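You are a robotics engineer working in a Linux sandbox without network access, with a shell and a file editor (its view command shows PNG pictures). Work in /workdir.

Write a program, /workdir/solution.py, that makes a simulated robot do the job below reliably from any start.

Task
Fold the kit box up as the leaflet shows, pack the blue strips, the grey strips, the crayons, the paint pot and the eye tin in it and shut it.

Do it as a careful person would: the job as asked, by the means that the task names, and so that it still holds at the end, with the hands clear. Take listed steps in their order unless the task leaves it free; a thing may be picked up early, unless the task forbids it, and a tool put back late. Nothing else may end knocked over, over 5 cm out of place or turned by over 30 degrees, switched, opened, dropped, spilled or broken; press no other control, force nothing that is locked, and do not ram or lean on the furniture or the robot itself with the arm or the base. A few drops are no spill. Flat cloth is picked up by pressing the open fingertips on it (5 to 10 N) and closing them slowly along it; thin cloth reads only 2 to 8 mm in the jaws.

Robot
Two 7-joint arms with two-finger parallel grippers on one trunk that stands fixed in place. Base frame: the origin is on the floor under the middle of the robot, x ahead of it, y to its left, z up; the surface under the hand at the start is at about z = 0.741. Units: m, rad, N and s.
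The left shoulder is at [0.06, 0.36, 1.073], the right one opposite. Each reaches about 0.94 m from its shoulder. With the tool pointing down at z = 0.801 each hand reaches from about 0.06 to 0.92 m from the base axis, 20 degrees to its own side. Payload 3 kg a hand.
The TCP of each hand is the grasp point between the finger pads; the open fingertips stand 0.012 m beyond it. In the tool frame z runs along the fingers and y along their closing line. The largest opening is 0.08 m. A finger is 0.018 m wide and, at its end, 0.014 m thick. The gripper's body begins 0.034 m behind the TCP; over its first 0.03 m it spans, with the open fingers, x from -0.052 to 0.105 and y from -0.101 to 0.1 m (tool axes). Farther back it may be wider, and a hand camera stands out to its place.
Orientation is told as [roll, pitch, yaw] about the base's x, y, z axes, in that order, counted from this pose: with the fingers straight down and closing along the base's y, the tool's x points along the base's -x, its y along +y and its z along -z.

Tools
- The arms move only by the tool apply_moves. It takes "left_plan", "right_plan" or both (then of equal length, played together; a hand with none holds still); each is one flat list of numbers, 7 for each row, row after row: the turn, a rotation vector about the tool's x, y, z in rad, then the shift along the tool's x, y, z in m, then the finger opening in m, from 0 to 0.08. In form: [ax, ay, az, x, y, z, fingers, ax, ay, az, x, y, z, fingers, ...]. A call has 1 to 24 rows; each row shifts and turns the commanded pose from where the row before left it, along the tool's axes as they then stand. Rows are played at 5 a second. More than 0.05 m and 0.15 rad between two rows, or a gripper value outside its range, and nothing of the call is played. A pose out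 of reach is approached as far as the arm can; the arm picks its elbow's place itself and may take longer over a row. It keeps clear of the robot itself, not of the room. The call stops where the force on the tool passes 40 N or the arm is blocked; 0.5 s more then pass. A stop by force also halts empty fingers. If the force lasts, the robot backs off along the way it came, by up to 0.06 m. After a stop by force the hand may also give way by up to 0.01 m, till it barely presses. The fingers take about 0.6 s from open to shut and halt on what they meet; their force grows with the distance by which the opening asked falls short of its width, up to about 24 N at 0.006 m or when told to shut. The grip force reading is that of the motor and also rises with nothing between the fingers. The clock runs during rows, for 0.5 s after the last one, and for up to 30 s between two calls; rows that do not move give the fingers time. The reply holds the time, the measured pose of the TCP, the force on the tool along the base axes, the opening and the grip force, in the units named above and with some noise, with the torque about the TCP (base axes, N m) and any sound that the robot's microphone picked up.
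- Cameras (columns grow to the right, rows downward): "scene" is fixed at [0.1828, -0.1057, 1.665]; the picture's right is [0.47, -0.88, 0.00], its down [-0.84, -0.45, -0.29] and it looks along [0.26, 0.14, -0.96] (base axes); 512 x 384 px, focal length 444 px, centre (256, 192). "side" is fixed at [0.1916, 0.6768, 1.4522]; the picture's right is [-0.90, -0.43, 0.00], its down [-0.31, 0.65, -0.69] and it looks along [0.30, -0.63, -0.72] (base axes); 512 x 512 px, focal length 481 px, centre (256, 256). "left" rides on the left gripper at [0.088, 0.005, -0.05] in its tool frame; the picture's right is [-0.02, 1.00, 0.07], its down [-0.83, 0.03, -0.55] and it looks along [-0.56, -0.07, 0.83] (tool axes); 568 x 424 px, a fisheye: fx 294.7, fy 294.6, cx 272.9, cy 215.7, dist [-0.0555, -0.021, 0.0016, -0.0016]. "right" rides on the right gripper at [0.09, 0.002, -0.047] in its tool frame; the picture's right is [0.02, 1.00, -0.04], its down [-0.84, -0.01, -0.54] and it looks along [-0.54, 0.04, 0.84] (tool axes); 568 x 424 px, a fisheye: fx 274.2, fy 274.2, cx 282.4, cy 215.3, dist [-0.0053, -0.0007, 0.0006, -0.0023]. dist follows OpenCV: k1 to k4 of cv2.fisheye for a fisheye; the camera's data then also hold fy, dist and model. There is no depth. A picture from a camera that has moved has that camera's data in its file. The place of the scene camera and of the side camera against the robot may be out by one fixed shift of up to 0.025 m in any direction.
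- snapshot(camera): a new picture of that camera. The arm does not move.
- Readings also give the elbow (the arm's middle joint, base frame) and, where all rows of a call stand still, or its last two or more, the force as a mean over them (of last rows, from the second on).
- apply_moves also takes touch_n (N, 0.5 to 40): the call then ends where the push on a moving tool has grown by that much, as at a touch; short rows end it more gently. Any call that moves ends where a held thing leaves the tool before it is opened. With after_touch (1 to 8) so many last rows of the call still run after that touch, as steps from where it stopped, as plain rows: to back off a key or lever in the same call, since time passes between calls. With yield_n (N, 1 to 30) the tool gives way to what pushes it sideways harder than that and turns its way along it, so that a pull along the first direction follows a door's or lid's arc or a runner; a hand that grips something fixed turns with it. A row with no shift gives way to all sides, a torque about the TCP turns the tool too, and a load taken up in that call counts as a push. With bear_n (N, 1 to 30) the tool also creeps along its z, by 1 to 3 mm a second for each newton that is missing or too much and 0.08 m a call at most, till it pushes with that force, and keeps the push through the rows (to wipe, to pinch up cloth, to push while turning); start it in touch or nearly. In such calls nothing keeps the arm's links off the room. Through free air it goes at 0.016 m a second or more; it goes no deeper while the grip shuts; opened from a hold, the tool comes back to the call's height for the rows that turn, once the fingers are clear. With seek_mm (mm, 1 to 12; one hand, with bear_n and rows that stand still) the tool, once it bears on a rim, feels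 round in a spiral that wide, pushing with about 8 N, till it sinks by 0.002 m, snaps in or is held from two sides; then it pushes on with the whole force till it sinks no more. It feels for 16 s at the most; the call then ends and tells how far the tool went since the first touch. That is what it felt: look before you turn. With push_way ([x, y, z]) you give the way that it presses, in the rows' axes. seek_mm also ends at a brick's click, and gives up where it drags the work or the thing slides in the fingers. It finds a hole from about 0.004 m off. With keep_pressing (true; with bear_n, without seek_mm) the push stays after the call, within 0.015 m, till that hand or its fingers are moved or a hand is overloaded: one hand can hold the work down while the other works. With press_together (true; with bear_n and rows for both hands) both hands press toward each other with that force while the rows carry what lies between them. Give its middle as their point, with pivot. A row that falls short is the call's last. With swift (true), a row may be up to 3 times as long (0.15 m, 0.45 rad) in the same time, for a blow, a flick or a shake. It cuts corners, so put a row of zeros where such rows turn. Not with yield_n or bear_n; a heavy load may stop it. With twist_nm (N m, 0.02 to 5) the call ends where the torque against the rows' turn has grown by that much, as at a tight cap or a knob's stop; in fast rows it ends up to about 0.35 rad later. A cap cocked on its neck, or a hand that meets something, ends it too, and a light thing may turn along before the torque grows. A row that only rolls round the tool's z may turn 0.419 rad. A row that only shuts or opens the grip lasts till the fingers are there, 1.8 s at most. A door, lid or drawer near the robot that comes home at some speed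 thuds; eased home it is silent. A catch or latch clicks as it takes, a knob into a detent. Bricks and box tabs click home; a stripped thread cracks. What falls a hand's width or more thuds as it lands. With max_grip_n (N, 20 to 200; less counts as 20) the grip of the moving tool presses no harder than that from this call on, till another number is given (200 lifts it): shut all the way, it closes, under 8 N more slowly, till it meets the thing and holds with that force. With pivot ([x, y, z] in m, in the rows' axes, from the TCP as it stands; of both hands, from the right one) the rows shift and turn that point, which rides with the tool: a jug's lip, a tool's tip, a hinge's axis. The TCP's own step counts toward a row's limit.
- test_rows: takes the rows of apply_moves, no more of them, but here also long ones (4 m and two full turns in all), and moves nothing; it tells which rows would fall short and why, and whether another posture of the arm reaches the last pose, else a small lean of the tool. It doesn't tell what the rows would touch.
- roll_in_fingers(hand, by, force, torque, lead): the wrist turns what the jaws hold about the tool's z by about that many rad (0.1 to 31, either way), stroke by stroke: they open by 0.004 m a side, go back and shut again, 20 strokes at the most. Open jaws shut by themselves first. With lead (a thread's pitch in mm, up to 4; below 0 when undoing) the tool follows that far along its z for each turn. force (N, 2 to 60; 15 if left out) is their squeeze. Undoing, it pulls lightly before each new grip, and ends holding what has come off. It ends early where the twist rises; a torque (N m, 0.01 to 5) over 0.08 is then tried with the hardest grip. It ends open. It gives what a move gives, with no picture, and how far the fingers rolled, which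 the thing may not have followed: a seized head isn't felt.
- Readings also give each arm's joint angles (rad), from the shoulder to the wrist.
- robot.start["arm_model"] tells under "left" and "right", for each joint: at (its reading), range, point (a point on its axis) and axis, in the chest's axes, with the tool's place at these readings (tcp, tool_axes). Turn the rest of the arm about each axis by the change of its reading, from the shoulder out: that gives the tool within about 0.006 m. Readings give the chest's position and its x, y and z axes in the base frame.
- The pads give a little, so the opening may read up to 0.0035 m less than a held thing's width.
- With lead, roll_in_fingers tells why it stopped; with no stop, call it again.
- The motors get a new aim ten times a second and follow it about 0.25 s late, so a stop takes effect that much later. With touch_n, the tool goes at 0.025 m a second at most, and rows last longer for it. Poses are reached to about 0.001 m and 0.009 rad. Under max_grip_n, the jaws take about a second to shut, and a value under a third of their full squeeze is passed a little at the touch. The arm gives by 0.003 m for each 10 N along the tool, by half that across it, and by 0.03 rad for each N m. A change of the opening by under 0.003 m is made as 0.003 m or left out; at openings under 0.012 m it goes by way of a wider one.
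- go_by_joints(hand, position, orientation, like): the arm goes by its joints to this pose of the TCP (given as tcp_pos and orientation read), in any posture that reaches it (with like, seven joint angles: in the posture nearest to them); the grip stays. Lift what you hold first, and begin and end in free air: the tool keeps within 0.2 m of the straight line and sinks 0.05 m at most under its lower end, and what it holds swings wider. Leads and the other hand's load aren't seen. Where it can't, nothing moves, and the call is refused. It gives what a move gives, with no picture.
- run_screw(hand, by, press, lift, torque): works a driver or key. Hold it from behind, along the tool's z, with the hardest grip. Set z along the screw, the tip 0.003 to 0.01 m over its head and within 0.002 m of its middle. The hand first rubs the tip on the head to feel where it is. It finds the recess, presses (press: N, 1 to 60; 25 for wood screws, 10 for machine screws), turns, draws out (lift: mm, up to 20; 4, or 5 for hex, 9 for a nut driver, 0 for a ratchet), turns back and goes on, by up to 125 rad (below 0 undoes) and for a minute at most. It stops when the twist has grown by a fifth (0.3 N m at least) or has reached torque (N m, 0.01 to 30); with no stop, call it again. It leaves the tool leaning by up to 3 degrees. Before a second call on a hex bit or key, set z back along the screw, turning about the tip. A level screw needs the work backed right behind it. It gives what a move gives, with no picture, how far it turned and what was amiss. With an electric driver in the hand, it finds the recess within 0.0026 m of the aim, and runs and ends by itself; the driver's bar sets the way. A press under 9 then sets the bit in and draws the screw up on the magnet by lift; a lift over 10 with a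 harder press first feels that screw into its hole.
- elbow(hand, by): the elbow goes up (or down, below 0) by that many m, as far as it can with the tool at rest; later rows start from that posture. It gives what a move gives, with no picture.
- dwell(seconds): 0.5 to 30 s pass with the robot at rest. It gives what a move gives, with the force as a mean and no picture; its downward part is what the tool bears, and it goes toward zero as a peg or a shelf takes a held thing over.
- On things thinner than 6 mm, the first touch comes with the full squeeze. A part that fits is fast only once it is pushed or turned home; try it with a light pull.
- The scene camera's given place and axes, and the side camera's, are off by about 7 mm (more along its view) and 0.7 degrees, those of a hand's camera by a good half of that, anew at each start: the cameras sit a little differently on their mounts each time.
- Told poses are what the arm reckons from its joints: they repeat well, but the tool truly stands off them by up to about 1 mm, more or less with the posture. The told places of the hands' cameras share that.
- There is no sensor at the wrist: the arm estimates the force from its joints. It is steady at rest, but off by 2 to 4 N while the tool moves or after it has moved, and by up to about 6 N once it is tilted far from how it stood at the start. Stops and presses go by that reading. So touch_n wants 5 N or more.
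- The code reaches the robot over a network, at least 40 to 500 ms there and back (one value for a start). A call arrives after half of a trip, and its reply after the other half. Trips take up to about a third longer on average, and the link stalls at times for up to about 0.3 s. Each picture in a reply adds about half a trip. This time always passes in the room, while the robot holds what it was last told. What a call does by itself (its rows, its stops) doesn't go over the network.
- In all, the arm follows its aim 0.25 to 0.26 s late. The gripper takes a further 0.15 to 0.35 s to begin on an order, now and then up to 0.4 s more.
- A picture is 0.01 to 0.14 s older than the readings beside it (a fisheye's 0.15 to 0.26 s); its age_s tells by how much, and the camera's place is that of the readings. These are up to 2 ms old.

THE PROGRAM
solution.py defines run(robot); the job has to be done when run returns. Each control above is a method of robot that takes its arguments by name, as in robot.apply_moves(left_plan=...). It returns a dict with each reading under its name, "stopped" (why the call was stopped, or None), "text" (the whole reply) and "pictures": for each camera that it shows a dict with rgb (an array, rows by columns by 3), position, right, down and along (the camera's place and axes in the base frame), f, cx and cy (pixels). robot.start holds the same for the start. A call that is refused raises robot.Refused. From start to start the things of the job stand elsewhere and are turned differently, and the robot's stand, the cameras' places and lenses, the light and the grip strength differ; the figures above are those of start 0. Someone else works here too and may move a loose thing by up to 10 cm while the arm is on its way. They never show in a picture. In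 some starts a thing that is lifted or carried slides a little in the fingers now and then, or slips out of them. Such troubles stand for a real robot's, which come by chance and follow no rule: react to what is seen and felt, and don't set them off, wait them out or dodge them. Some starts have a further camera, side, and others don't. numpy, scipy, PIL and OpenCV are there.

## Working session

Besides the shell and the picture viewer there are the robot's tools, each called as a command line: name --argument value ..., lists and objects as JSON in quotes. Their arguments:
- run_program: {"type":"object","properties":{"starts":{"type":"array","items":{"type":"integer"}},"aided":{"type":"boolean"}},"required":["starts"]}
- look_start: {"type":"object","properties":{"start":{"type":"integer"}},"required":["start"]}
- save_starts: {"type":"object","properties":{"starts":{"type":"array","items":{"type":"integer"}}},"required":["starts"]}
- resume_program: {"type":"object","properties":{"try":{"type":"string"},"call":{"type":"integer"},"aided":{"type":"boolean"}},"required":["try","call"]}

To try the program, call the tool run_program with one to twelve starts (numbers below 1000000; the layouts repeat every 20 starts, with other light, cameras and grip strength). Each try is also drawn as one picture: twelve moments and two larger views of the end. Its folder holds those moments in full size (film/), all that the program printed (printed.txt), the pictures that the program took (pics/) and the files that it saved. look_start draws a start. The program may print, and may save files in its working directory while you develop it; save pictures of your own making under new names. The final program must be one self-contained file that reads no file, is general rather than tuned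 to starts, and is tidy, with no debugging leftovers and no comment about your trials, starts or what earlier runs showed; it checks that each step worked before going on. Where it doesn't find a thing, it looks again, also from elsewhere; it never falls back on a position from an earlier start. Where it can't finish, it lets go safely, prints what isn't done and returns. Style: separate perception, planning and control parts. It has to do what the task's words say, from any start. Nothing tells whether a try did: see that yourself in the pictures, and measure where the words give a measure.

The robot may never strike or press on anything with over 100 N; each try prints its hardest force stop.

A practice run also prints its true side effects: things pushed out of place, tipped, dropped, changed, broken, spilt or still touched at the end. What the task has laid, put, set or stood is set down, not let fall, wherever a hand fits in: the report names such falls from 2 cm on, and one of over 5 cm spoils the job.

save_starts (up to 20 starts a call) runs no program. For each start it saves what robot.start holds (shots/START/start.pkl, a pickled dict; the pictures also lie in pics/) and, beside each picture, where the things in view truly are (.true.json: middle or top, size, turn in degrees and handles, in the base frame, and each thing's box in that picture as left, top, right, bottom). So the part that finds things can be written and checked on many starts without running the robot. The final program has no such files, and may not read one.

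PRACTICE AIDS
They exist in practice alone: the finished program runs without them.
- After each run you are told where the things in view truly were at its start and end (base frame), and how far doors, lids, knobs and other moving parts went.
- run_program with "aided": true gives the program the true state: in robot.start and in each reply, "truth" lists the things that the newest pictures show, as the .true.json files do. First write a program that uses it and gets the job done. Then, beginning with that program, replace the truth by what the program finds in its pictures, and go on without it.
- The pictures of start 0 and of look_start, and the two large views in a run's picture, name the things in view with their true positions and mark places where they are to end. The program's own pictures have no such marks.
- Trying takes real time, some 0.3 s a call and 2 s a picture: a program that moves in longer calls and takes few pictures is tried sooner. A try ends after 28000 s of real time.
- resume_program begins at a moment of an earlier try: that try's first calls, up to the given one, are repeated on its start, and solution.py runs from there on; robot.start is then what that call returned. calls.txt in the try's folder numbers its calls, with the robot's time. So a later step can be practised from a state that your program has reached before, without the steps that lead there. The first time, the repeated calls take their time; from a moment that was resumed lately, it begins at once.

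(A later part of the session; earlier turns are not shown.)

View /workdir/dev/all_side.png

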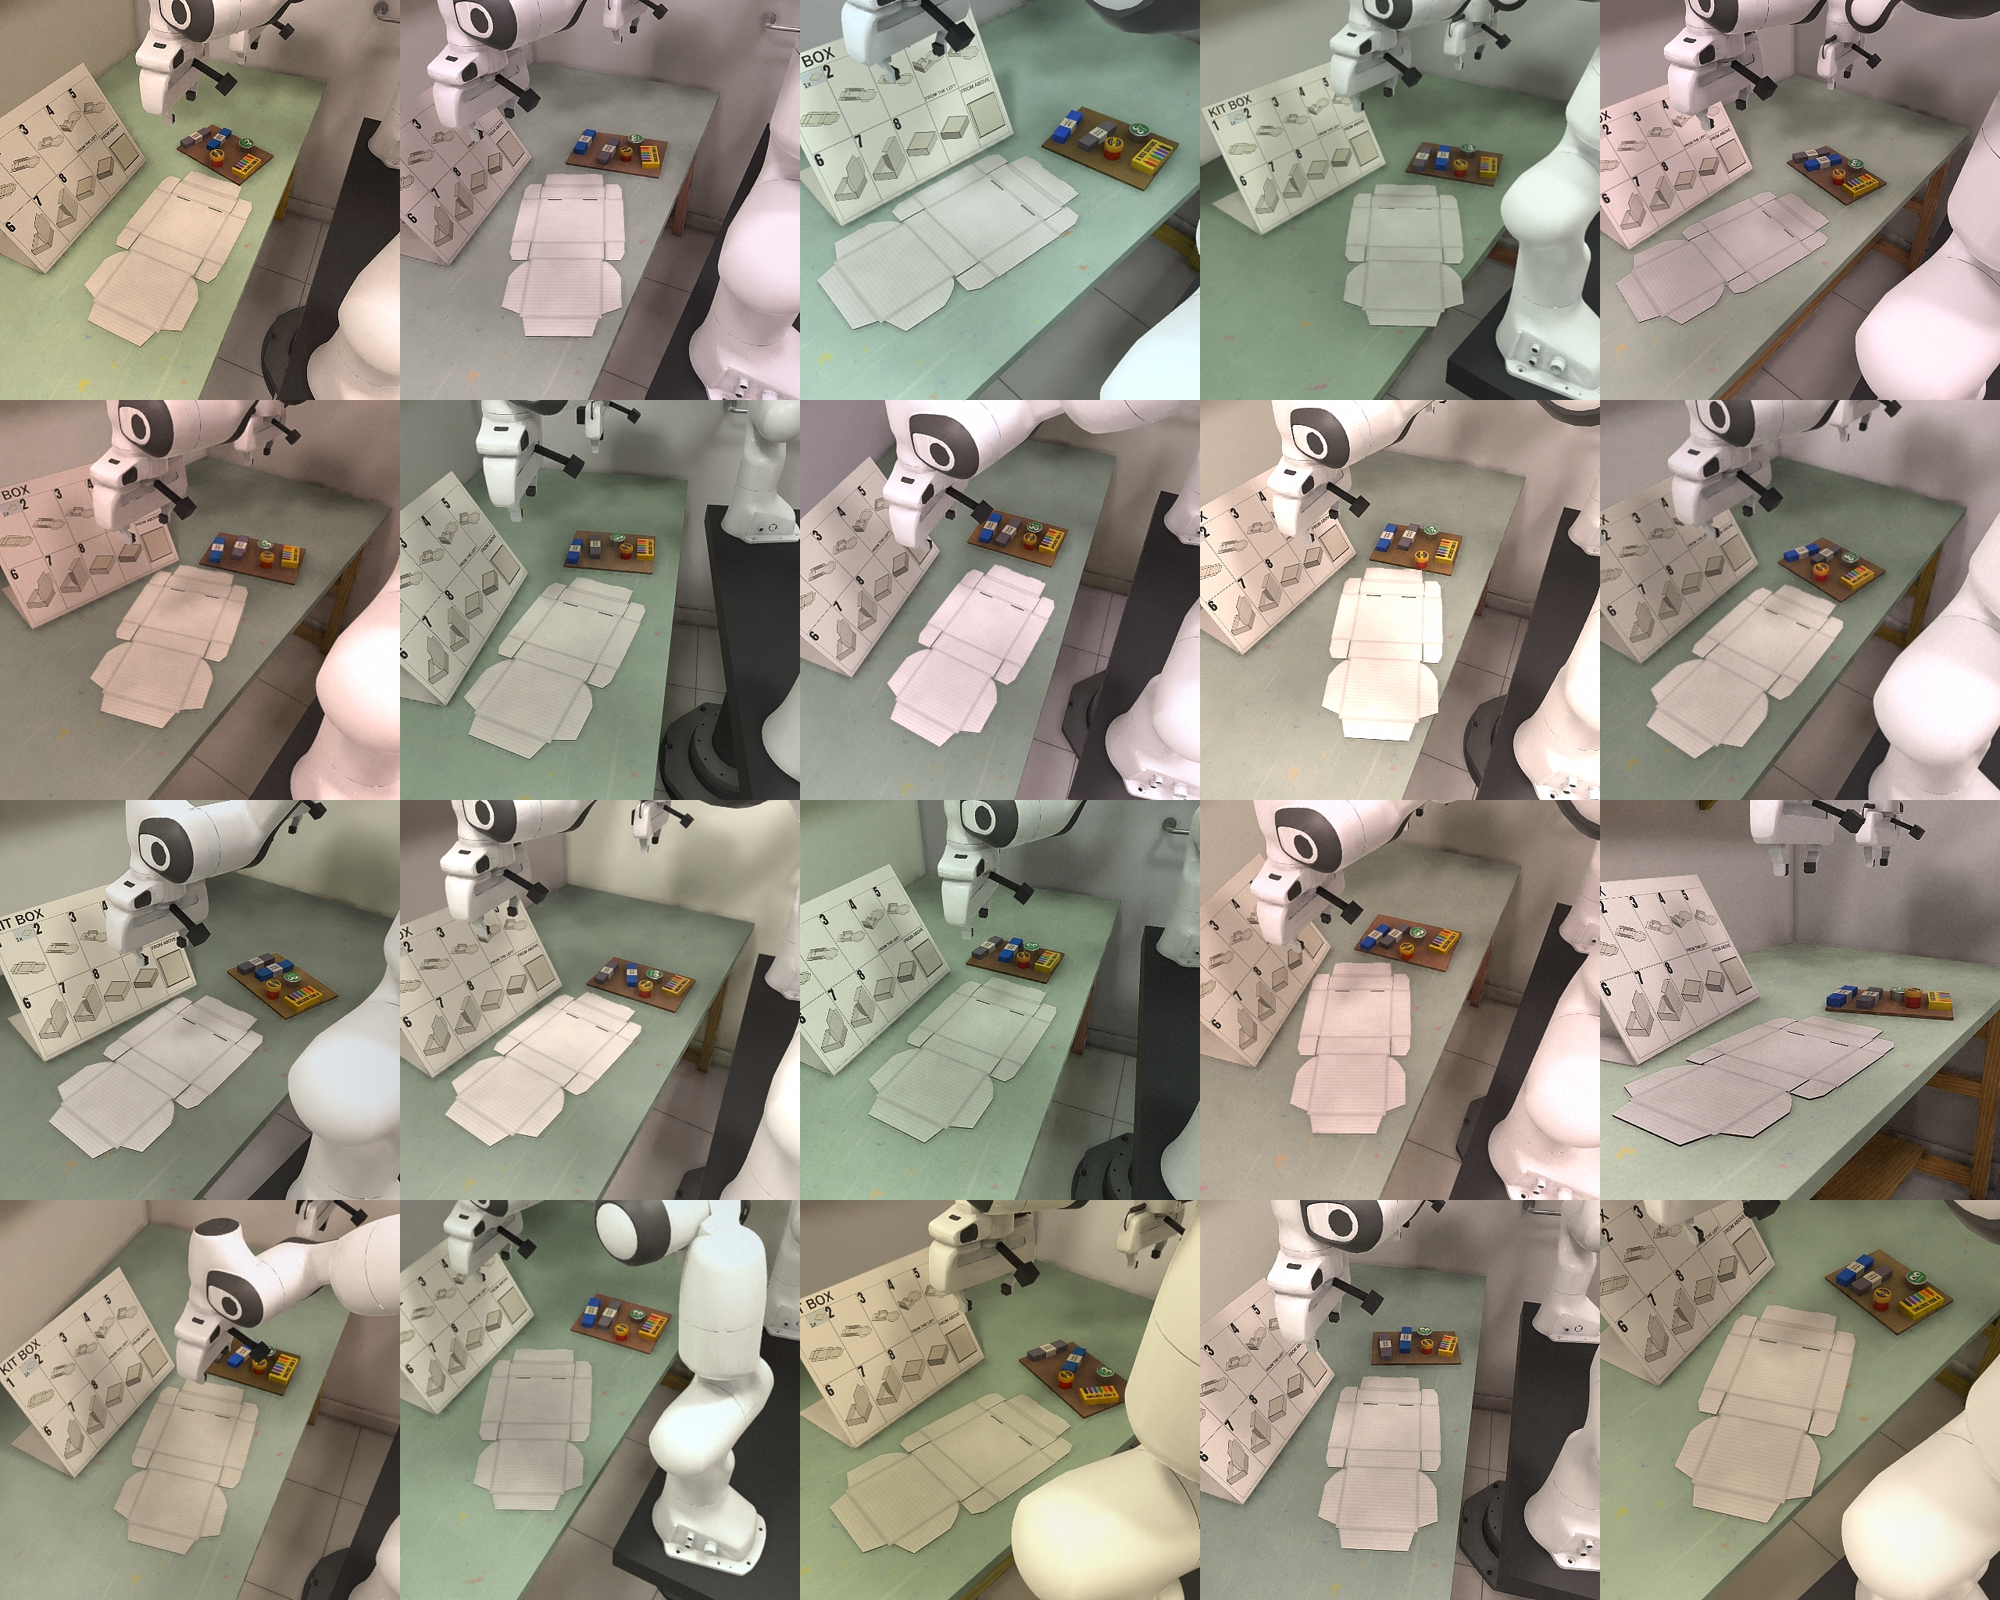

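```bash
cd /workdir && python3 -c "import mujoco; print(mujoco.__version__)"; python3 -c "
import json,glob
for s in range(20):
    th={}
    for f in glob.glob(f'shots/{s}/pics/*.true.json'):
        for x in json.load(open(f))['things']: th[x['name']]=x
    print(s,[ (th[k]['centre'],th[k]['yaw'],th[k]['size'][:2]) for k in ['kit box','packing board','box leaflet'] if k in th])
    if s in (1,2,3): print(list(th))
"
cat > dev/lib.py <<'EOF'
import numpy as np, cv2, pickle, os, time
from scipy.spatial.transform import Rotation as Rot, Slerp

R0 = np.diag([-1.0, 1.0, -1.0])
def rpy(r, p, y):
    return Rot.from_euler('xyz', [r, p, y]).as_matrix() @ R0
def to_rpy(R):
    return Rot.from_matrix(R @ R0.T).as_euler('xyz')

class Rob:
    def __init__(s, robot):
        s.r = robot; s.last = robot.start; s.n = 0
        s.cmd = {h: s.pose(h) for h in ('left', 'right')}
        s.grip = {h: float(np.clip(s.last[h + '_grip_width'], 0, 0.08)) for h in ('left', 'right')}
    def pose(s, h):
        return np.array(s.last[h + '_tcp_pos'], float), rpy(*s.last[h + '_orientation'])
    def rows(s, h, p, R, g=None, step=0.04, turn=0.13, n=None):
        p0, Ra = s.cmd[h]; g = s.grip[h] if g is None else g
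        rv = Rot.from_matrix(Ra.T @ R).as_rotvec()
        if n is None:
            n = max(1, int(np.ceil(np.linalg.norm(p - p0) / step)), int(np.ceil(np.linalg.norm(rv) / turn)))
        out = []; Rc = Ra
        for i in range(n):
            out.append(list(rv / n) + list(Rc.T @ (p - p0) / n) + [g])
            Rc = Rc @ Rot.from_rotvec(rv / n).as_matrix()
        return out
    def move(s, h, p, R=None, g=None, step=0.04, **kw):
        p = np.array(p, float); R = s.cmd[h][1] if R is None else R
        rows = s.rows(h, p, R, g, step)
        for i in range(0, len(rows), 24):
            s.last = s.r.apply_moves(**{h + '_plan': [float(x) for r in rows[i:i + 24] for x in r]}, **kw)
            if s.last['stopped']: break
        if g is not None: s.grip[h] = g
        s.cmd[h] = s.pose(h) if s.last['stopped'] else (p, R)
        q, Q = s.pose(h)
        print(h, 'to', p.round(4), 'err', (q - p).round(4), Rot.from_matrix(Q @ R.T).as_rotvec().round(3), s.last['stopped'])
        return s.last
    def snap(s, cam, name):
        r = s.r.snapshot(camera=cam)
        pickle.dump(r, open(name + '.pkl', 'wb'))
        return r
EOF
cat > dev/e1.py <<'EOF'
def run(robot):
    b = Rob(robot)
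    print(os.getcwd(), os.listdir('.'))
    r = b.move('left', [0.60, 0.2, 1.05], rpy(0, -0.2, 0))
    print(r['text']); print(list(r.keys()), list(r['pictures']))
    b.snap('left', 'leaf0')
    b.move('left', [0.68, 0.33, 1.02], rpy(0, -0.2, 0)); b.snap('left', 'leaf1')
    b.move('left', [0.68, 0.15, 1.02], rpy(0, -0.2, 0)); b.snap('left', 'leaf2')
    b.move('left', [0.64, 0.33, 0.93], rpy(0, -0.2, 0)); b.snap('left', 'leaf3')
    b.move('left', [0.64, 0.15, 0.93], rpy(0, -0.2, 0)); b.snap('left', 'leaf4')
    for i, y in enumerate([0.05, 0.16, 0.27, 0.38, 0.45]):
        b.move('left', [0.53, y, 0.84], rpy(0, 0.5, 0)); r = b.snap('left', 'blank%d' % i)
    print(r['text']); print(r.get('truth'))
    b.move('left', [0.53, 0.24, 0.96], rpy(0, 0.5, 0)); r = b.snap('left', 'blankall')
    print(r.get('truth'))
    b.move('left', [0.45, 0.10, 0.95], rpy(0, 0, 0), g=0.0)
    b.move('right', [0.45, -0.12, 0.95], rpy(0, -0.6, np.pi / 2)); r = b.snap('right', 'fing0')
    print(r['text'])
    b.move('left', [0.45, 0.10, 0.95], rpy(0, 0, -np.pi / 2), g=0.0); r = b.snap('right', 'fing1')
    b.snap('side', 'fing1s')
    b.move('left', [0.45, 0.0, 0.95], rpy(0, -0.3, -np.pi / 2), g=0.0); r = b.snap('right', 'fing2')
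    b.snap('side', 'fing2s')
    print(r['text'])
EOF
cat dev/lib.py dev/e1.py > solution.py
```

```text
3.10.0
0 [([0.48, 0.16, 0.742], 0.0, [0.163, 0.153]), ([0.502, -0.129, 0.745], -106.0, [0.162, 0.234])]
1 [([0.488, 0.204, 0.744], 28.0, [0.163, 0.153]), ([0.513, -0.101, 0.746], -76.0, [0.182, 0.267]), ([0.774, 0.265, 0.875], -78.0, [0.42, 0.193])]
['kit box', 'blue strips', 'kit box inside', 'grey strips', 'crayons', 'paint pot', 'eye tin', 'box leaflet', 'kit box right side', 'kit box right back ear', 'kit box right front ear', 'kit box back wall', 'packing board', 'kit box right lid wing', 'kit box front wall', 'kit box wall top']
2 [([0.527, 0.152, 0.751], -10.0, [0.163, 0.153]), ([0.455, -0.174, 0.753], -85.0, [0.176, 0.237]), ([0.766, 0.12, 0.882], -99.0, [0.42, 0.193])]
['kit box', 'blue strips', 'kit box inside', 'grey strips', 'crayons', 'paint pot', 'eye tin', 'box leaflet', 'kit box right back ear', 'kit box right side', 'packing board', 'kit box back wall', 'kit box right lid wing', 'kit box lid', 'kit box right front ear', 'kit box front wall']
3 [([0.448, 0.242, 0.751], 37.0, [0.163, 0.153]), ([0.514, -0.073, 0.753], -69.0, [0.17, 0.237]), ([0.765, 0.255, 0.882], -92.0, [0.42, 0.193])]
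['kit box', 'blue strips', 'kit box inside', 'grey strips', 'crayons', 'paint pot', 'eye tin', 'packing board', 'kit box right side', 'kit box right front ear', 'kit box front wall', 'kit box right back ear', 'kit box back wall', 'kit box wall top', 'box leaflet', 'kit box inner wall']
4 [([0.528, 0.122, 0.742], -19.0, [0.163, 0.153]), ([0.489, -0.218, 0.745], -110.0, [0.158, 0.258])]
5 [([0.512, 0.174, 0.733], 20.0, [0.163, 0.153]), ([0.505, -0.122, 0.735], -73.0, [0.176, 0.264])]
6 [([0.492, 0.129, 0.733], -15.0, [0.163, 0.153]), ([0.445, -0.19, 0.735], -91.0, [0.183, 0.236]), ([0.766, 0.141, 0.864], -96.0, [0.42, 0.193])]
7 [([0.462, 0.212, 0.747], -4.0, [0.163, 0.153]), ([0.508, -0.097, 0.75], -89.0, [0.161, 0.255]), ([0.776, 0.261, 0.879], -88.0, [0.42, 0.193])]
8 [([0.477, 0.191, 0.742], 21.0, [0.163, 0.153]), ([0.79, 0.209, 0.873], -98.0, [0.42, 0.193])]
9 [([0.469, 0.206, 0.736], 2.0, [0.163, 0.153]), ([0.75, 0.218, 0.868], -87.0, [0.42, 0.193])]
10 [([0.49, 0.268, 0.733], 7.0, [0.163, 0.153]), ([0.741, 0.296, 0.864], -92.0, [0.42, 0.193])]
11 [([0.522, 0.119, 0.748], -11.0, [0.163, 0.153]), ([0.775, 0.121, 0.879], -102.0, [0.42, 0.193])]
12 [([0.501, 0.116, 0.74], -11.0, [0.163, 0.153])]
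13 [([0.513, 0.2, 0.746], 25.0, [0.163, 0.153]), ([0.763, 0.244, 0.878], -80.0, [0.42, 0.193])]
14 [([0.513, 0.161, 0.747], -6.0, [0.163, 0.153])]
15 [([0.577, 0.155, 0.738], 14.0, [0.163, 0.153])]
16 [([0.501, 0.221, 0.736], 27.0, [0.163, 0.153]), ([0.446, -0.131, 0.738], -87.0, [0.177, 0.234]), ([0.778, 0.164, 0.867], -91.0, [0.42, 0.193])]
17 [([0.482, 0.195, 0.748], -1.0, [0.163, 0.153]), ([0.513, -0.13, 0.75], -102.0, [0.172, 0.267])]
18 [([0.461, 0.216, 0.749], 13.0, [0.163, 0.153]), ([0.468, -0.106, 0.752], -74.0, [0.16, 0.256]), ([0.757, 0.283, 0.88], -93.0, [0.42, 0.193])]
19 [([0.498, 0.215, 0.749], 34.0, [0.163, 0.153]), ([0.521, -0.118, 0.752], -94.0, [0.17, 0.231]), ([0.779, 0.24, 0.88], -72.0, [0.42, 0.193])]
```

run_program --starts '[0]' --aided true

```text
start 0: the program ran to its end; ended at 29 s after 31 calls; force stops 0; side effects: none; picture: runs/002_start0/film.png
truly, at the start (base frame, m): kit box middle [0.48, 0.16, 0.742], turned 0.0 degrees; blue strips middle [0.534, -0.163, 0.757], turned 83.0 degrees; kit box inside top [0.48, 0.162, 0.744], turned 0.0 degrees; grey strips middle [0.601, -0.14, 0.757], turned 68.0 degrees; crayons middle [0.418, -0.084, 0.757], turned 76.0 degrees; paint pot middle [0.501, -0.069, 0.766], turned 143.0 degrees; eye tin middle [0.451, -0.168, 0.759], turned 137.0 degrees; packing board middle [0.502, -0.129, 0.745], turned -106.0 degrees; kit box front wall middle [0.48, 0.06, 0.742], turned to -0.0 degrees (shut 90.0, open 0.0); kit box wall top middle [0.479, 0.033, 0.742], turned to -0.0 degrees (shut 90.0, open 0.0); kit box right side middle [0.585, 0.16, 0.742], turned to 0.0 degrees (shut 90.0, open 0.0); kit box right front ear middle [0.585, 0.057, 0.742], turned to -0.0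 degrees (shut 90.0, open 0.0); kit box inner wall middle [0.479, 0.007, 0.742], turned to 0.0 degrees (shut 90.0, open 0.0); kit box left side middle [0.375, 0.161, 0.742], turned to 0.0 degrees (shut 90.0, open 0.0); kit box back wall middle [0.481, 0.261, 0.742], turned to -0.0 degrees (shut 90.0, open 0.0); kit box left front ear middle [0.375, 0.058, 0.742], turned to -0.0 degrees (shut 90.0, open 0.0)
truly, at the end (base frame, m): kit box middle [0.48, 0.16, 0.742], turned 0.0 degrees; blue strips middle [0.534, -0.163, 0.757], turned 83.0 degrees; kit box inside top [0.48, 0.162, 0.744], turned 0.0 degrees; grey strips middle [0.601, -0.14, 0.757], turned 68.0 degrees; crayons middle [0.418, -0.084, 0.757], turned 76.0 degrees; paint pot middle [0.501, -0.069, 0.766], turned 143.0 degrees; eye tin middle [0.451, -0.168, 0.759], turned 137.0 degrees; kit box inner wall middle [0.479, 0.007, 0.742], turned to 0.0 degrees (shut 90.0, open 0.0); packing board middle [0.502, -0.129, 0.745], turned -106.0 degrees; kit box wall top middle [0.479, 0.033, 0.742], turned to -0.0 degrees (shut 90.0, open 0.0); kit box front wall middle [0.48, 0.06, 0.742], turned to -0.0 degrees (shut 90.0, open 0.0); kit box left front ear middle [0.375, 0.058, 0.742], turned to -0.0 degrees (shut 90.0, open 0.0); kit box right front ear middle [0.585, 0.057, 0.742], turned to -0.0 degrees (shut 90.0, open 0.0); kit box left side middle [0.375, 0.161, 0.742], turned to 0.0 degrees (shut 90.0, open 0.0); kit box right side middle [0.585, 0.16, 0.742], turned to 0.0 degrees (shut 90.0, open 0.0); kit box back wall middle [0.481, 0.261, 0.742], turned to -0.0 degrees (shut 90.0, open 0.0)
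truly, parts that move: kit box front wall turns from 90 (shut) to 0 (open) degrees: -0 at the start, -0 to -0 on the way, -0 at the end; kit box wall top turns from 90 (shut) to 0 (open) degrees: -0 at the start, -0 to -0 on the way, -0 at the end; kit box right side turns from 90 (shut) to 0 (open) degrees: 0 at the start, 0 to 0 on the way, 0 at the end; kit box right front ear turns from 90 (shut) to 0 (open) degrees: -0 at the start, -0 to -0 on the way, -0 at the end; kit box inner wall turns from 90 (shut) to 0 (open) degrees: 0 at the start, 0 to 0 on the way, 0 at the end; kit box left side turns from 90 (shut) to 0 (open) degrees: 0 at the start, 0 to 0 on the way, 0 at the end; kit box back wall turns from 90 (shut) to 0 (open) degrees: -0 at the start, -0 to -0 on the way, -0 at the end; kit box left front ear turns from 90 (shut) to 0 (open) degrees: -0 at the start, -0 to -0 on the way, -0 at the end
0.101, 0.028, 0.018], 'yaw': 68.0, 'tilt': 0, 'foot_top_z': [0.748, 0.766]}, {'name': 'crayons', 'centre': [0.418, -0.084, 0.757], 'size': [0.08, 0.043, 0.018], 'yaw': 76.0, 'tilt': 0, 'foot_top_z': [0.748, 0.766]}, {'name': 'paint pot', 'centre': [0.501, -0.069, 0.766], 'size': [0.04, 0.04, 0.036], 'yaw': 143.0, 'tilt': 0, 'foot_top_z': [0.748, 0.784]}, {'name': 'eye tin', 'centre': [0.451, -0.168, 0.759], 'size': [0.045, 0.045, 0.021], 'yaw': 137.0, 'tilt': 0, 'foot_top_z': [0.748, 0.769]}, {'name': 'kit box back wall', 'centre': [0.481, 0.261, 0.742], 'moves': 'turns', 'axis': [1.0, -0.01, 0.0], 'pivot': [0.481, 0.237, 0.742], 'now': -0.0, 'shut_open': [90.0, 0.0]}, {'name': 'kit box right back ear', 'centre': [0.586, 0.259, 0.742], 'handles': [[0.582, 0.279, 0.742]], 'moves': 'turns', 'axis': [1.0, -0.01, 0.0], 'pivot': [0.586, 0.233, 0.742], 'now': 0.0, 'shut_open':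 [90.0, 0.0]}, {'name': 'kit box right side', 'centre': [0.585, 0.16, 0.742], 'moves': 'turns', 'axis': [-0.01, -1.0, 0.0], 'pivot': [0.562, 0.16, 0.742], 'now': 0.0, 'shut_open': [90.0, 0.0]}, {'name': 'kit box lid', 'centre': [0.481, 0.356, 0.742], 'moves': 'turns', 'axis': [1.0, -0.01, 0.0], 'pivot': [0.481, 0.284, 0.742], 'now': 0.0, 'shut_open': [90.0, 0.0]}, {'name': 'kit box right lid wing', 'centre': [0.576, 0.358, 0.742], 'handles': [[0.589, 0.369, 0.742]], 'moves': 'turns', 'axis': [-0.01, -1.0, 0.0], 'pivot': [0.558, 0.355, 0.742], 'now': 0.0, 'shut_open': [90.0, 0.0]}, {'name': 'kit box left back ear', 'centre': [0.376, 0.261, 0.742], 'handles': [[0.385, 0.281, 0.742]], 'moves': 'turns', 'axis': [1.0, -0.01, 0.0], 'pivot': [0.375, 0.234, 0.742], 'now': 0.0, 'shut_open': [90.0, 0.0]}, {'name': 'kit box left side', 'centre': [0.375, 0.161, 0.742], 'moves': 'turns', 'axis': [0.01, 1.0, 0.0], 'pivot': [0.399, 0.161, 0.742], 'now': 0.0, 'shut_open': [90.0, 0.0]}, {'name': 'packing board', 'centre': [0.502, -0.129, 0.745], 'size': [0.162, 0.234, 0.008], 'yaw': -106.0, 'tilt': 0, 'foot_top_z': [0.741, 0.748]}, {'name': 'box leaflet', 'centre': [0.786, 0.21, 0.873], 'size': [0.42, 0.193, 0.265], 'yaw': -90.0, 'tilt': 0, 'foot_top_z': [0.741, 1.006]}]
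left to [0.45 0.1  0.95] err [-0.0001  0.     -0.0002] [-0.    -0.002 -0.002] None
right to [ 0.45 -0.12  0.95] err [0.0005 0.0003 0.0001] [-0.005 -0.     0.002] None
taken
left to [0.45 0.1  0.95] err [-0.0001 -0.0001 -0.0002] [-0.    -0.002 -0.   ] None
left to [0.45 0.   0.95] err [ 0.0002  0.     -0.0009] [0.003 0.002 0.003] None
taken
```

```bash
cd /workdir; ls runs runs/002_start0 runs/002_start0/*/ | head -120; cut -c1-400 runs/002_start0/printed.txt | head -60; head -20 runs/002_start0/calls.txt | cut -c1-200
```

```text
runs:
002_start0

runs/002_start0:
blank0.pkl
blank1.pkl
blank2.pkl
blank3.pkl
blank4.pkl
blankall.pkl
calls.txt
film
film.png
fing0.pkl
fing1.pkl
fing1s.pkl
fing2.pkl
fing2s.pkl
leaf0.pkl
leaf1.pkl
leaf2.pkl
leaf3.pkl
leaf4.pkl
pics
printed.txt
solution.py

runs/002_start0/film/:
00_0s.png
01_5s.png
02_5s.png
03_11s.png
04_11s.png
05_16s.png
06_16s.png
07_24s.png
08_24s.png
09_29s.png
10_29s.png
11_29s.png

runs/002_start0/pics/:
000_left.json
000_left.png
000_right.json
000_right.png
000_scene.json
000_scene.png
000_side.json
000_side.png
002_left.json
002_left.png
004_left.json
004_left.png
006_left.json
006_left.png
009_left.json
009_left.png
011_left.json
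011_left.png
014_left.json
014_left.png
016_left.json
016_left.png
018_left.json
018_left.png
020_left.json
020_left.png
023_left.json
023_left.png
025_left.json
025_left.png
029_right.json
029_right.png
031_right.json
031_right.png
032_side.json
032_side.png
035_right.json
035_right.png
036_side.json
036_side.png
/workdir/runs/002_start0 ['.link', 'solution.py', 'printed.txt', 'pics']
left to [0.6  0.2  1.05] err [0.0003 0.0003 0.0005] [ 0.     0.003 -0.005] None
t: 1.4
left_tcp_pos: [0.6003, 0.2003, 1.0505]
left_orientation: [0.0, -0.197, -0.005]
left_force: [-0.4, -0.8, -1.5]
left_ft_torque: [0.09, -0.23, 0.23]
left_grip_width: 0.08
left_finger_force: 0.0
left_joint angles: [0.3, -0.019, 0.0, 2.201, -0.082, 0.771, 0.349]
left_elbow: [0.1329, 0.337, 1.3901]
right_tcp_pos: [0.4955, -0.2467, 0.9992]
right_orientation: [0.0, -0.002, 0.001]
right_force: [1.0, 0.4, -0.1]
right_ft_torque: [-0.02, 0.07, 0.06]
right_grip_width: 0.08
right_finger_force: 0.1
right_joint angles: [0.124, -0.195, 0.129, 2.491, 0.033, 0.845, 0.229]
right_elbow: [0.077, -0.3469, 1.399]
left joints allow a turn about the tool's z of: [3.84, -1.571]
chest position: [-0.0001, 0.0, 1.0731]
chest axes: [[1.0, 0.0, 0.0002], [0.0, 1.0, 0.0], [-0.0002, 0.0, 1.0]]
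['stopped', 'text', 't', 'left_tcp_pos', 'left_orientation', 'left_force', 'left_ft_torque', 'left_grip_width', 'left_finger_force', 'left_joint angles', 'left_elbow', 'right_tcp_pos', 'right_orientation', 'right_force', 'right_ft_torque', 'right_grip_width', 'right_finger_force', 'right_joint angles', 'right_elbow', "left joints allow a turn about the tool's z of", 'chest position', 'chest axes',
left to [0.68 0.33 1.02] err [0.0001 0.0005 0.0006] [-0.002  0.003 -0.004] None
left to [0.68 0.15 1.02] err [-0.0008  0.0002  0.0007] [ 0.004  0.001 -0.003] None
left to [0.64 0.33 0.93] err [-0.0002  0.0002 -0.0002] [-0.001  0.001 -0.004] None
left to [0.64 0.15 0.93] err [-0.0006  0.0004  0.    ] [ 0.004  0.001 -0.001] None
left to [0.53 0.05 0.84] err [ 0.0002 -0.0001  0.    ] [-0.    -0.001 -0.002] None
left to [0.53 0.16 0.84] err [-0.0001 -0.0002  0.    ] [-0.004 -0.001 -0.002] None
left to [0.53 0.27 0.84] err [-0.0006  0.0006  0.    ] [-0.004 -0.001 -0.002] None
left to [0.53 0.38 0.84] err [ 0.      0.0007 -0.0001] [-0.004  0.001 -0.002] None
left to [0.53 0.45 0.84] err [0.0005 0.0003 0.    ] [-0.004  0.001 -0.002] None
taken
[{'name': 'kit box', 'centre': [0.48, 0.16, 0.742], 'size': [0.163, 0.153, 0.003], 'yaw': 0.0, 'tilt': 0, 'foot_top_z': [0.741, 0.744]}, {'name': 'blue strips', 'centre': [0.534, -0.163, 0.757], 'size': [0.101, 0.028, 0.018], 'yaw': 83.0, 'tilt': 0, 'foot_top_z': [0.748, 0.766]}, {'name': 'kit box inside', 'top': [0.48, 0.162, 0.744], 'size': [0.136, 0.116], 'yaw': 0.0}, {'name': 'grey strips', 'c
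left to [0.53 0.24 0.96] err [ 0.     -0.0001 -0.0003] [ 0.002 -0.001 -0.003] None
[{'name': 'kit box', 'centre': [0.48, 0.16, 0.742], 'size': [0.163, 0.153, 0.003], 'yaw': 0.0, 'tilt': 0, 'foot_top_z': [0.741, 0.744]}, {'name': 'blue strips', 'centre': [0.534, -0.163, 0.757], 'size': [0.101, 0.028, 0.018], 'yaw': 83.0, 'tilt': 0, 'foot_top_z': [0.748, 0.766]}, {'name': 'kit box inside', 'top': [0.48, 0.162, 0.744], 'size': [0.136, 0.116], 'yaw': 0.0}, {'name': 'grey strips', 'c
left to [0.45 0.1  0.95] err [-0.0001  0.     -0.0002] [-0.    -0.002 -0.002] None
right to [ 0.45 -0.12  0.95] err [0.0005 0.0003 0.0001] [-0.005 -0.     0.002] None
taken
left to [0.45 0.1  0.95] err [-0.0001 -0.0001 -0.0002] [-0.    -0.002 -0.   ] None
left to [0.45 0.   0.95] err [ 0.0002  0.     -0.0009] [0.003 0.002 0.003] None
taken
1 1.4 s apply_moves
2 1.5 s snapshot
3 3.1 s apply_moves
4 3.2 s snapshot
5 4.9 s apply_moves
6 5.0 s snapshot
7 7.0 s apply_moves
8 7.1 s snapshot
9 8.8 s apply_moves
10 8.9 s snapshot
11 10.9 s apply_moves
12 11.0 s snapshot
13 12.3 s apply_moves
14 12.4 s snapshot
15 13.7 s apply_moves
16 13.8 s snapshot
17 15.2 s apply_moves
18 15.3 s snapshot
19 16.4 s apply_moves
20 16.5 s snapshot
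```

View /workdir/runs/002_start0/film.png

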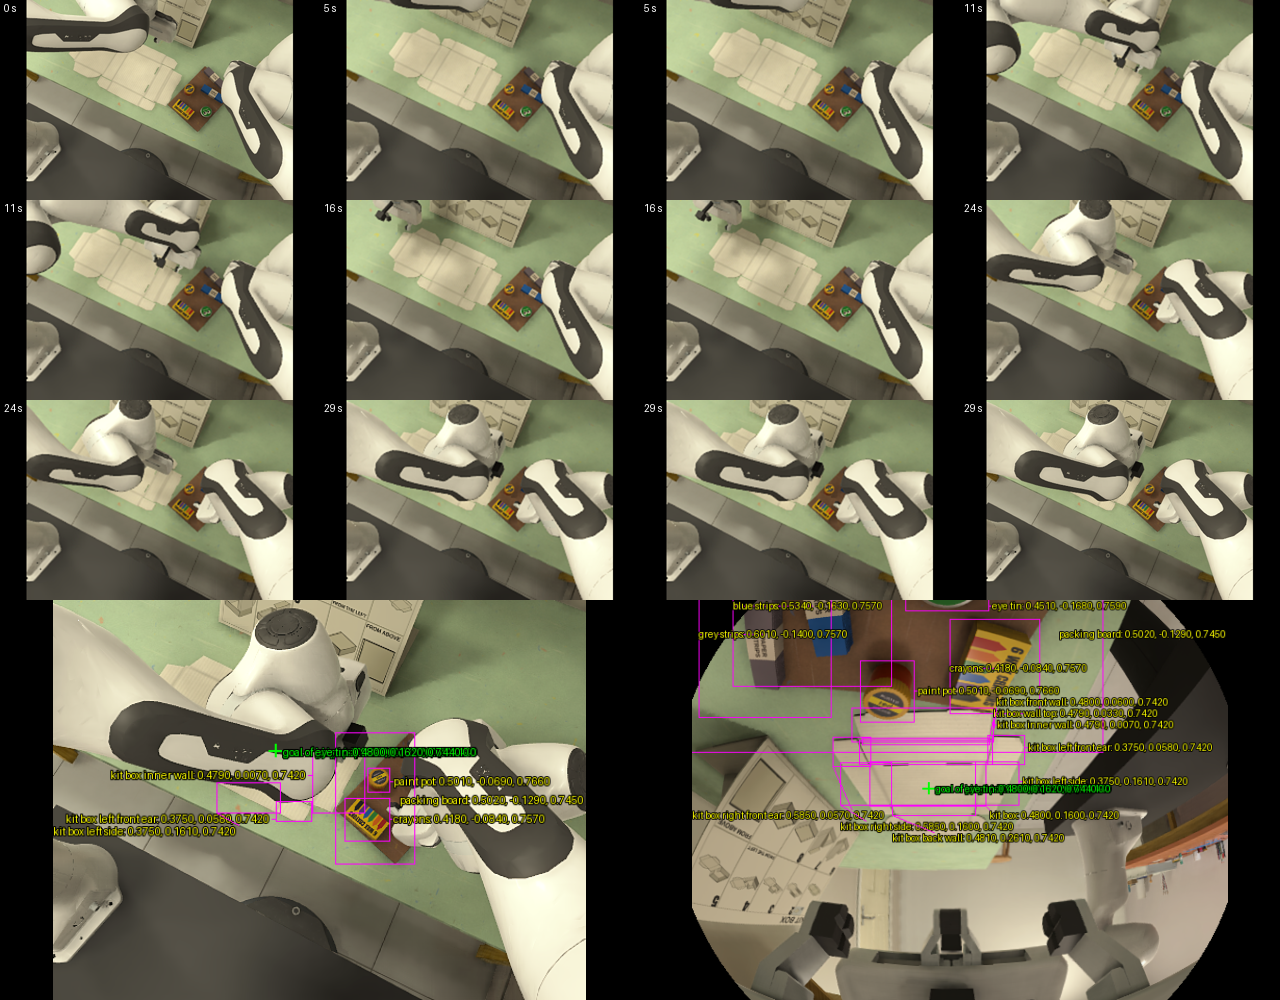

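```bash
cd /workdir && cat > dev/cam.py <<'EOF'
import numpy as np, cv2, json, pickle
from PIL import Image
def load(path):
    if path.endswith('.pkl'):
        r=pickle.load(open(path,'rb')); return list(r['pictures'].values())[0]
    c=json.load(open(path.replace('.png','.json'))); c={k:(np.array(v) if isinstance(v,list) else v) for k,v in c.items()}
    c['rgb']=np.array(Image.open(path).convert('RGB')); return c
def project(c,P):
    P=np.asarray(P,float); d=P-c['position']
    x,y,z=d@c['right'],d@c['down'],d@c['along']
    if c.get('model')=='fisheye':
        r=np.hypot(x,y)+1e-12; th=np.arctan2(r,z); k=c['dist']; t2=th*th
        td=th*(1+t2*(k[0]+t2*(k[1]+t2*(k[2]+t2*k[3])))); td=np.where(th>1.35,10,td)
        return np.stack([c['cx']+c['f']*td*x/r,c['cy']+c['fy']*td*y/r],-1)
    return np.stack([c['cx']+c['f']*x/z,c['cy']+c['f']*y/z],-1)
def ray(c,uv):
    uv=np.asarray(uv,float); x=(uv[...,0]-c['cx'])/c['f']; y=(uv[...,1]-c['cy'])/c.get('fy',c['f'])
    if c.get('model')=='fisheye':
        td=np.hypot(x,y)+1e-12; th=td.copy(); k=c['dist']
        for _ in range(20):
            t2=th*th; th=td/(1+t2*(k[0]+t2*(k[1]+t2*(k[2]+t2*k[3]))))
        x,y,z=np.sin(th)*x/td,np.sin(th)*y/td,np.cos(th)
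    else: z=np.ones_like(x)
    d=x[...,None]*c['right']+y[...,None]*c['down']+z[...,None]*c['along']
    return d/np.linalg.norm(d,axis=-1,keepdims=True)
def rect(c,o,eu,ev,w,h,res):
    u=(np.arange(int(w/res))+.5)*res-w/2; v=(np.arange(int(h/res))+.5)*res-h/2
    P=np.array(o)+u[None,:,None]*np.array(eu)+v[:,None,None]*np.array(ev)
    m=project(c,P).astype(np.float32)-0.5
    return cv2.remap(c['rgb'],m[...,0],m[...,1],cv2.INTER_CUBIC)
def save(p,im): Image.fromarray(im).save(p)
EOF
cd dev && python3 -c "
from cam import *
R='../runs/002_start0/'
dn=np.array([-0.193,0,-0.265]);dn/=np.linalg.norm(dn)
ims=[]
for n,o in [('leaf1',[0.786,0.315,0.873]-dn*0.06),('leaf2',[0.786,0.105,0.873]-dn*0.06),('leaf3',[0.786,0.315,0.873]+dn*0.08),('leaf4',[0.786,0.105,0.873]+dn*0.08)]:
    ims.append(rect(load(R+n+'.pkl'),o,[0,-1,0],dn,0.24,0.18,0.00027))
save('a.png',np.vstack([np.hstack(ims[:2]),np.hstack(ims[2:])]))
ims=[]
for n,y0,y1 in [(4,.42,.50),(3,.325,.42),(2,.215,.325),(1,.105,.215),(0,-.04,.105)]:
    ims.append(rect(load(R+'blank%d.pkl'%n),[0.48,(y0+y1)/2,0.744],[0,-1,0],[-1,0,0],y1-y0+1e-9,0.30,1/3000))
save('b.png',np.hstack(ims))
save('c.png',np.vstack([np.hstack([cv2.resize(load(R+n+'.pkl')['rgb'][::-1,::-1],None,fx=1.2,fy=1.2,interpolation=cv2.INTER_CUBIC) for n in ['fing0','fing1','fing2']])]))
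"
```

```text
(no output)
```

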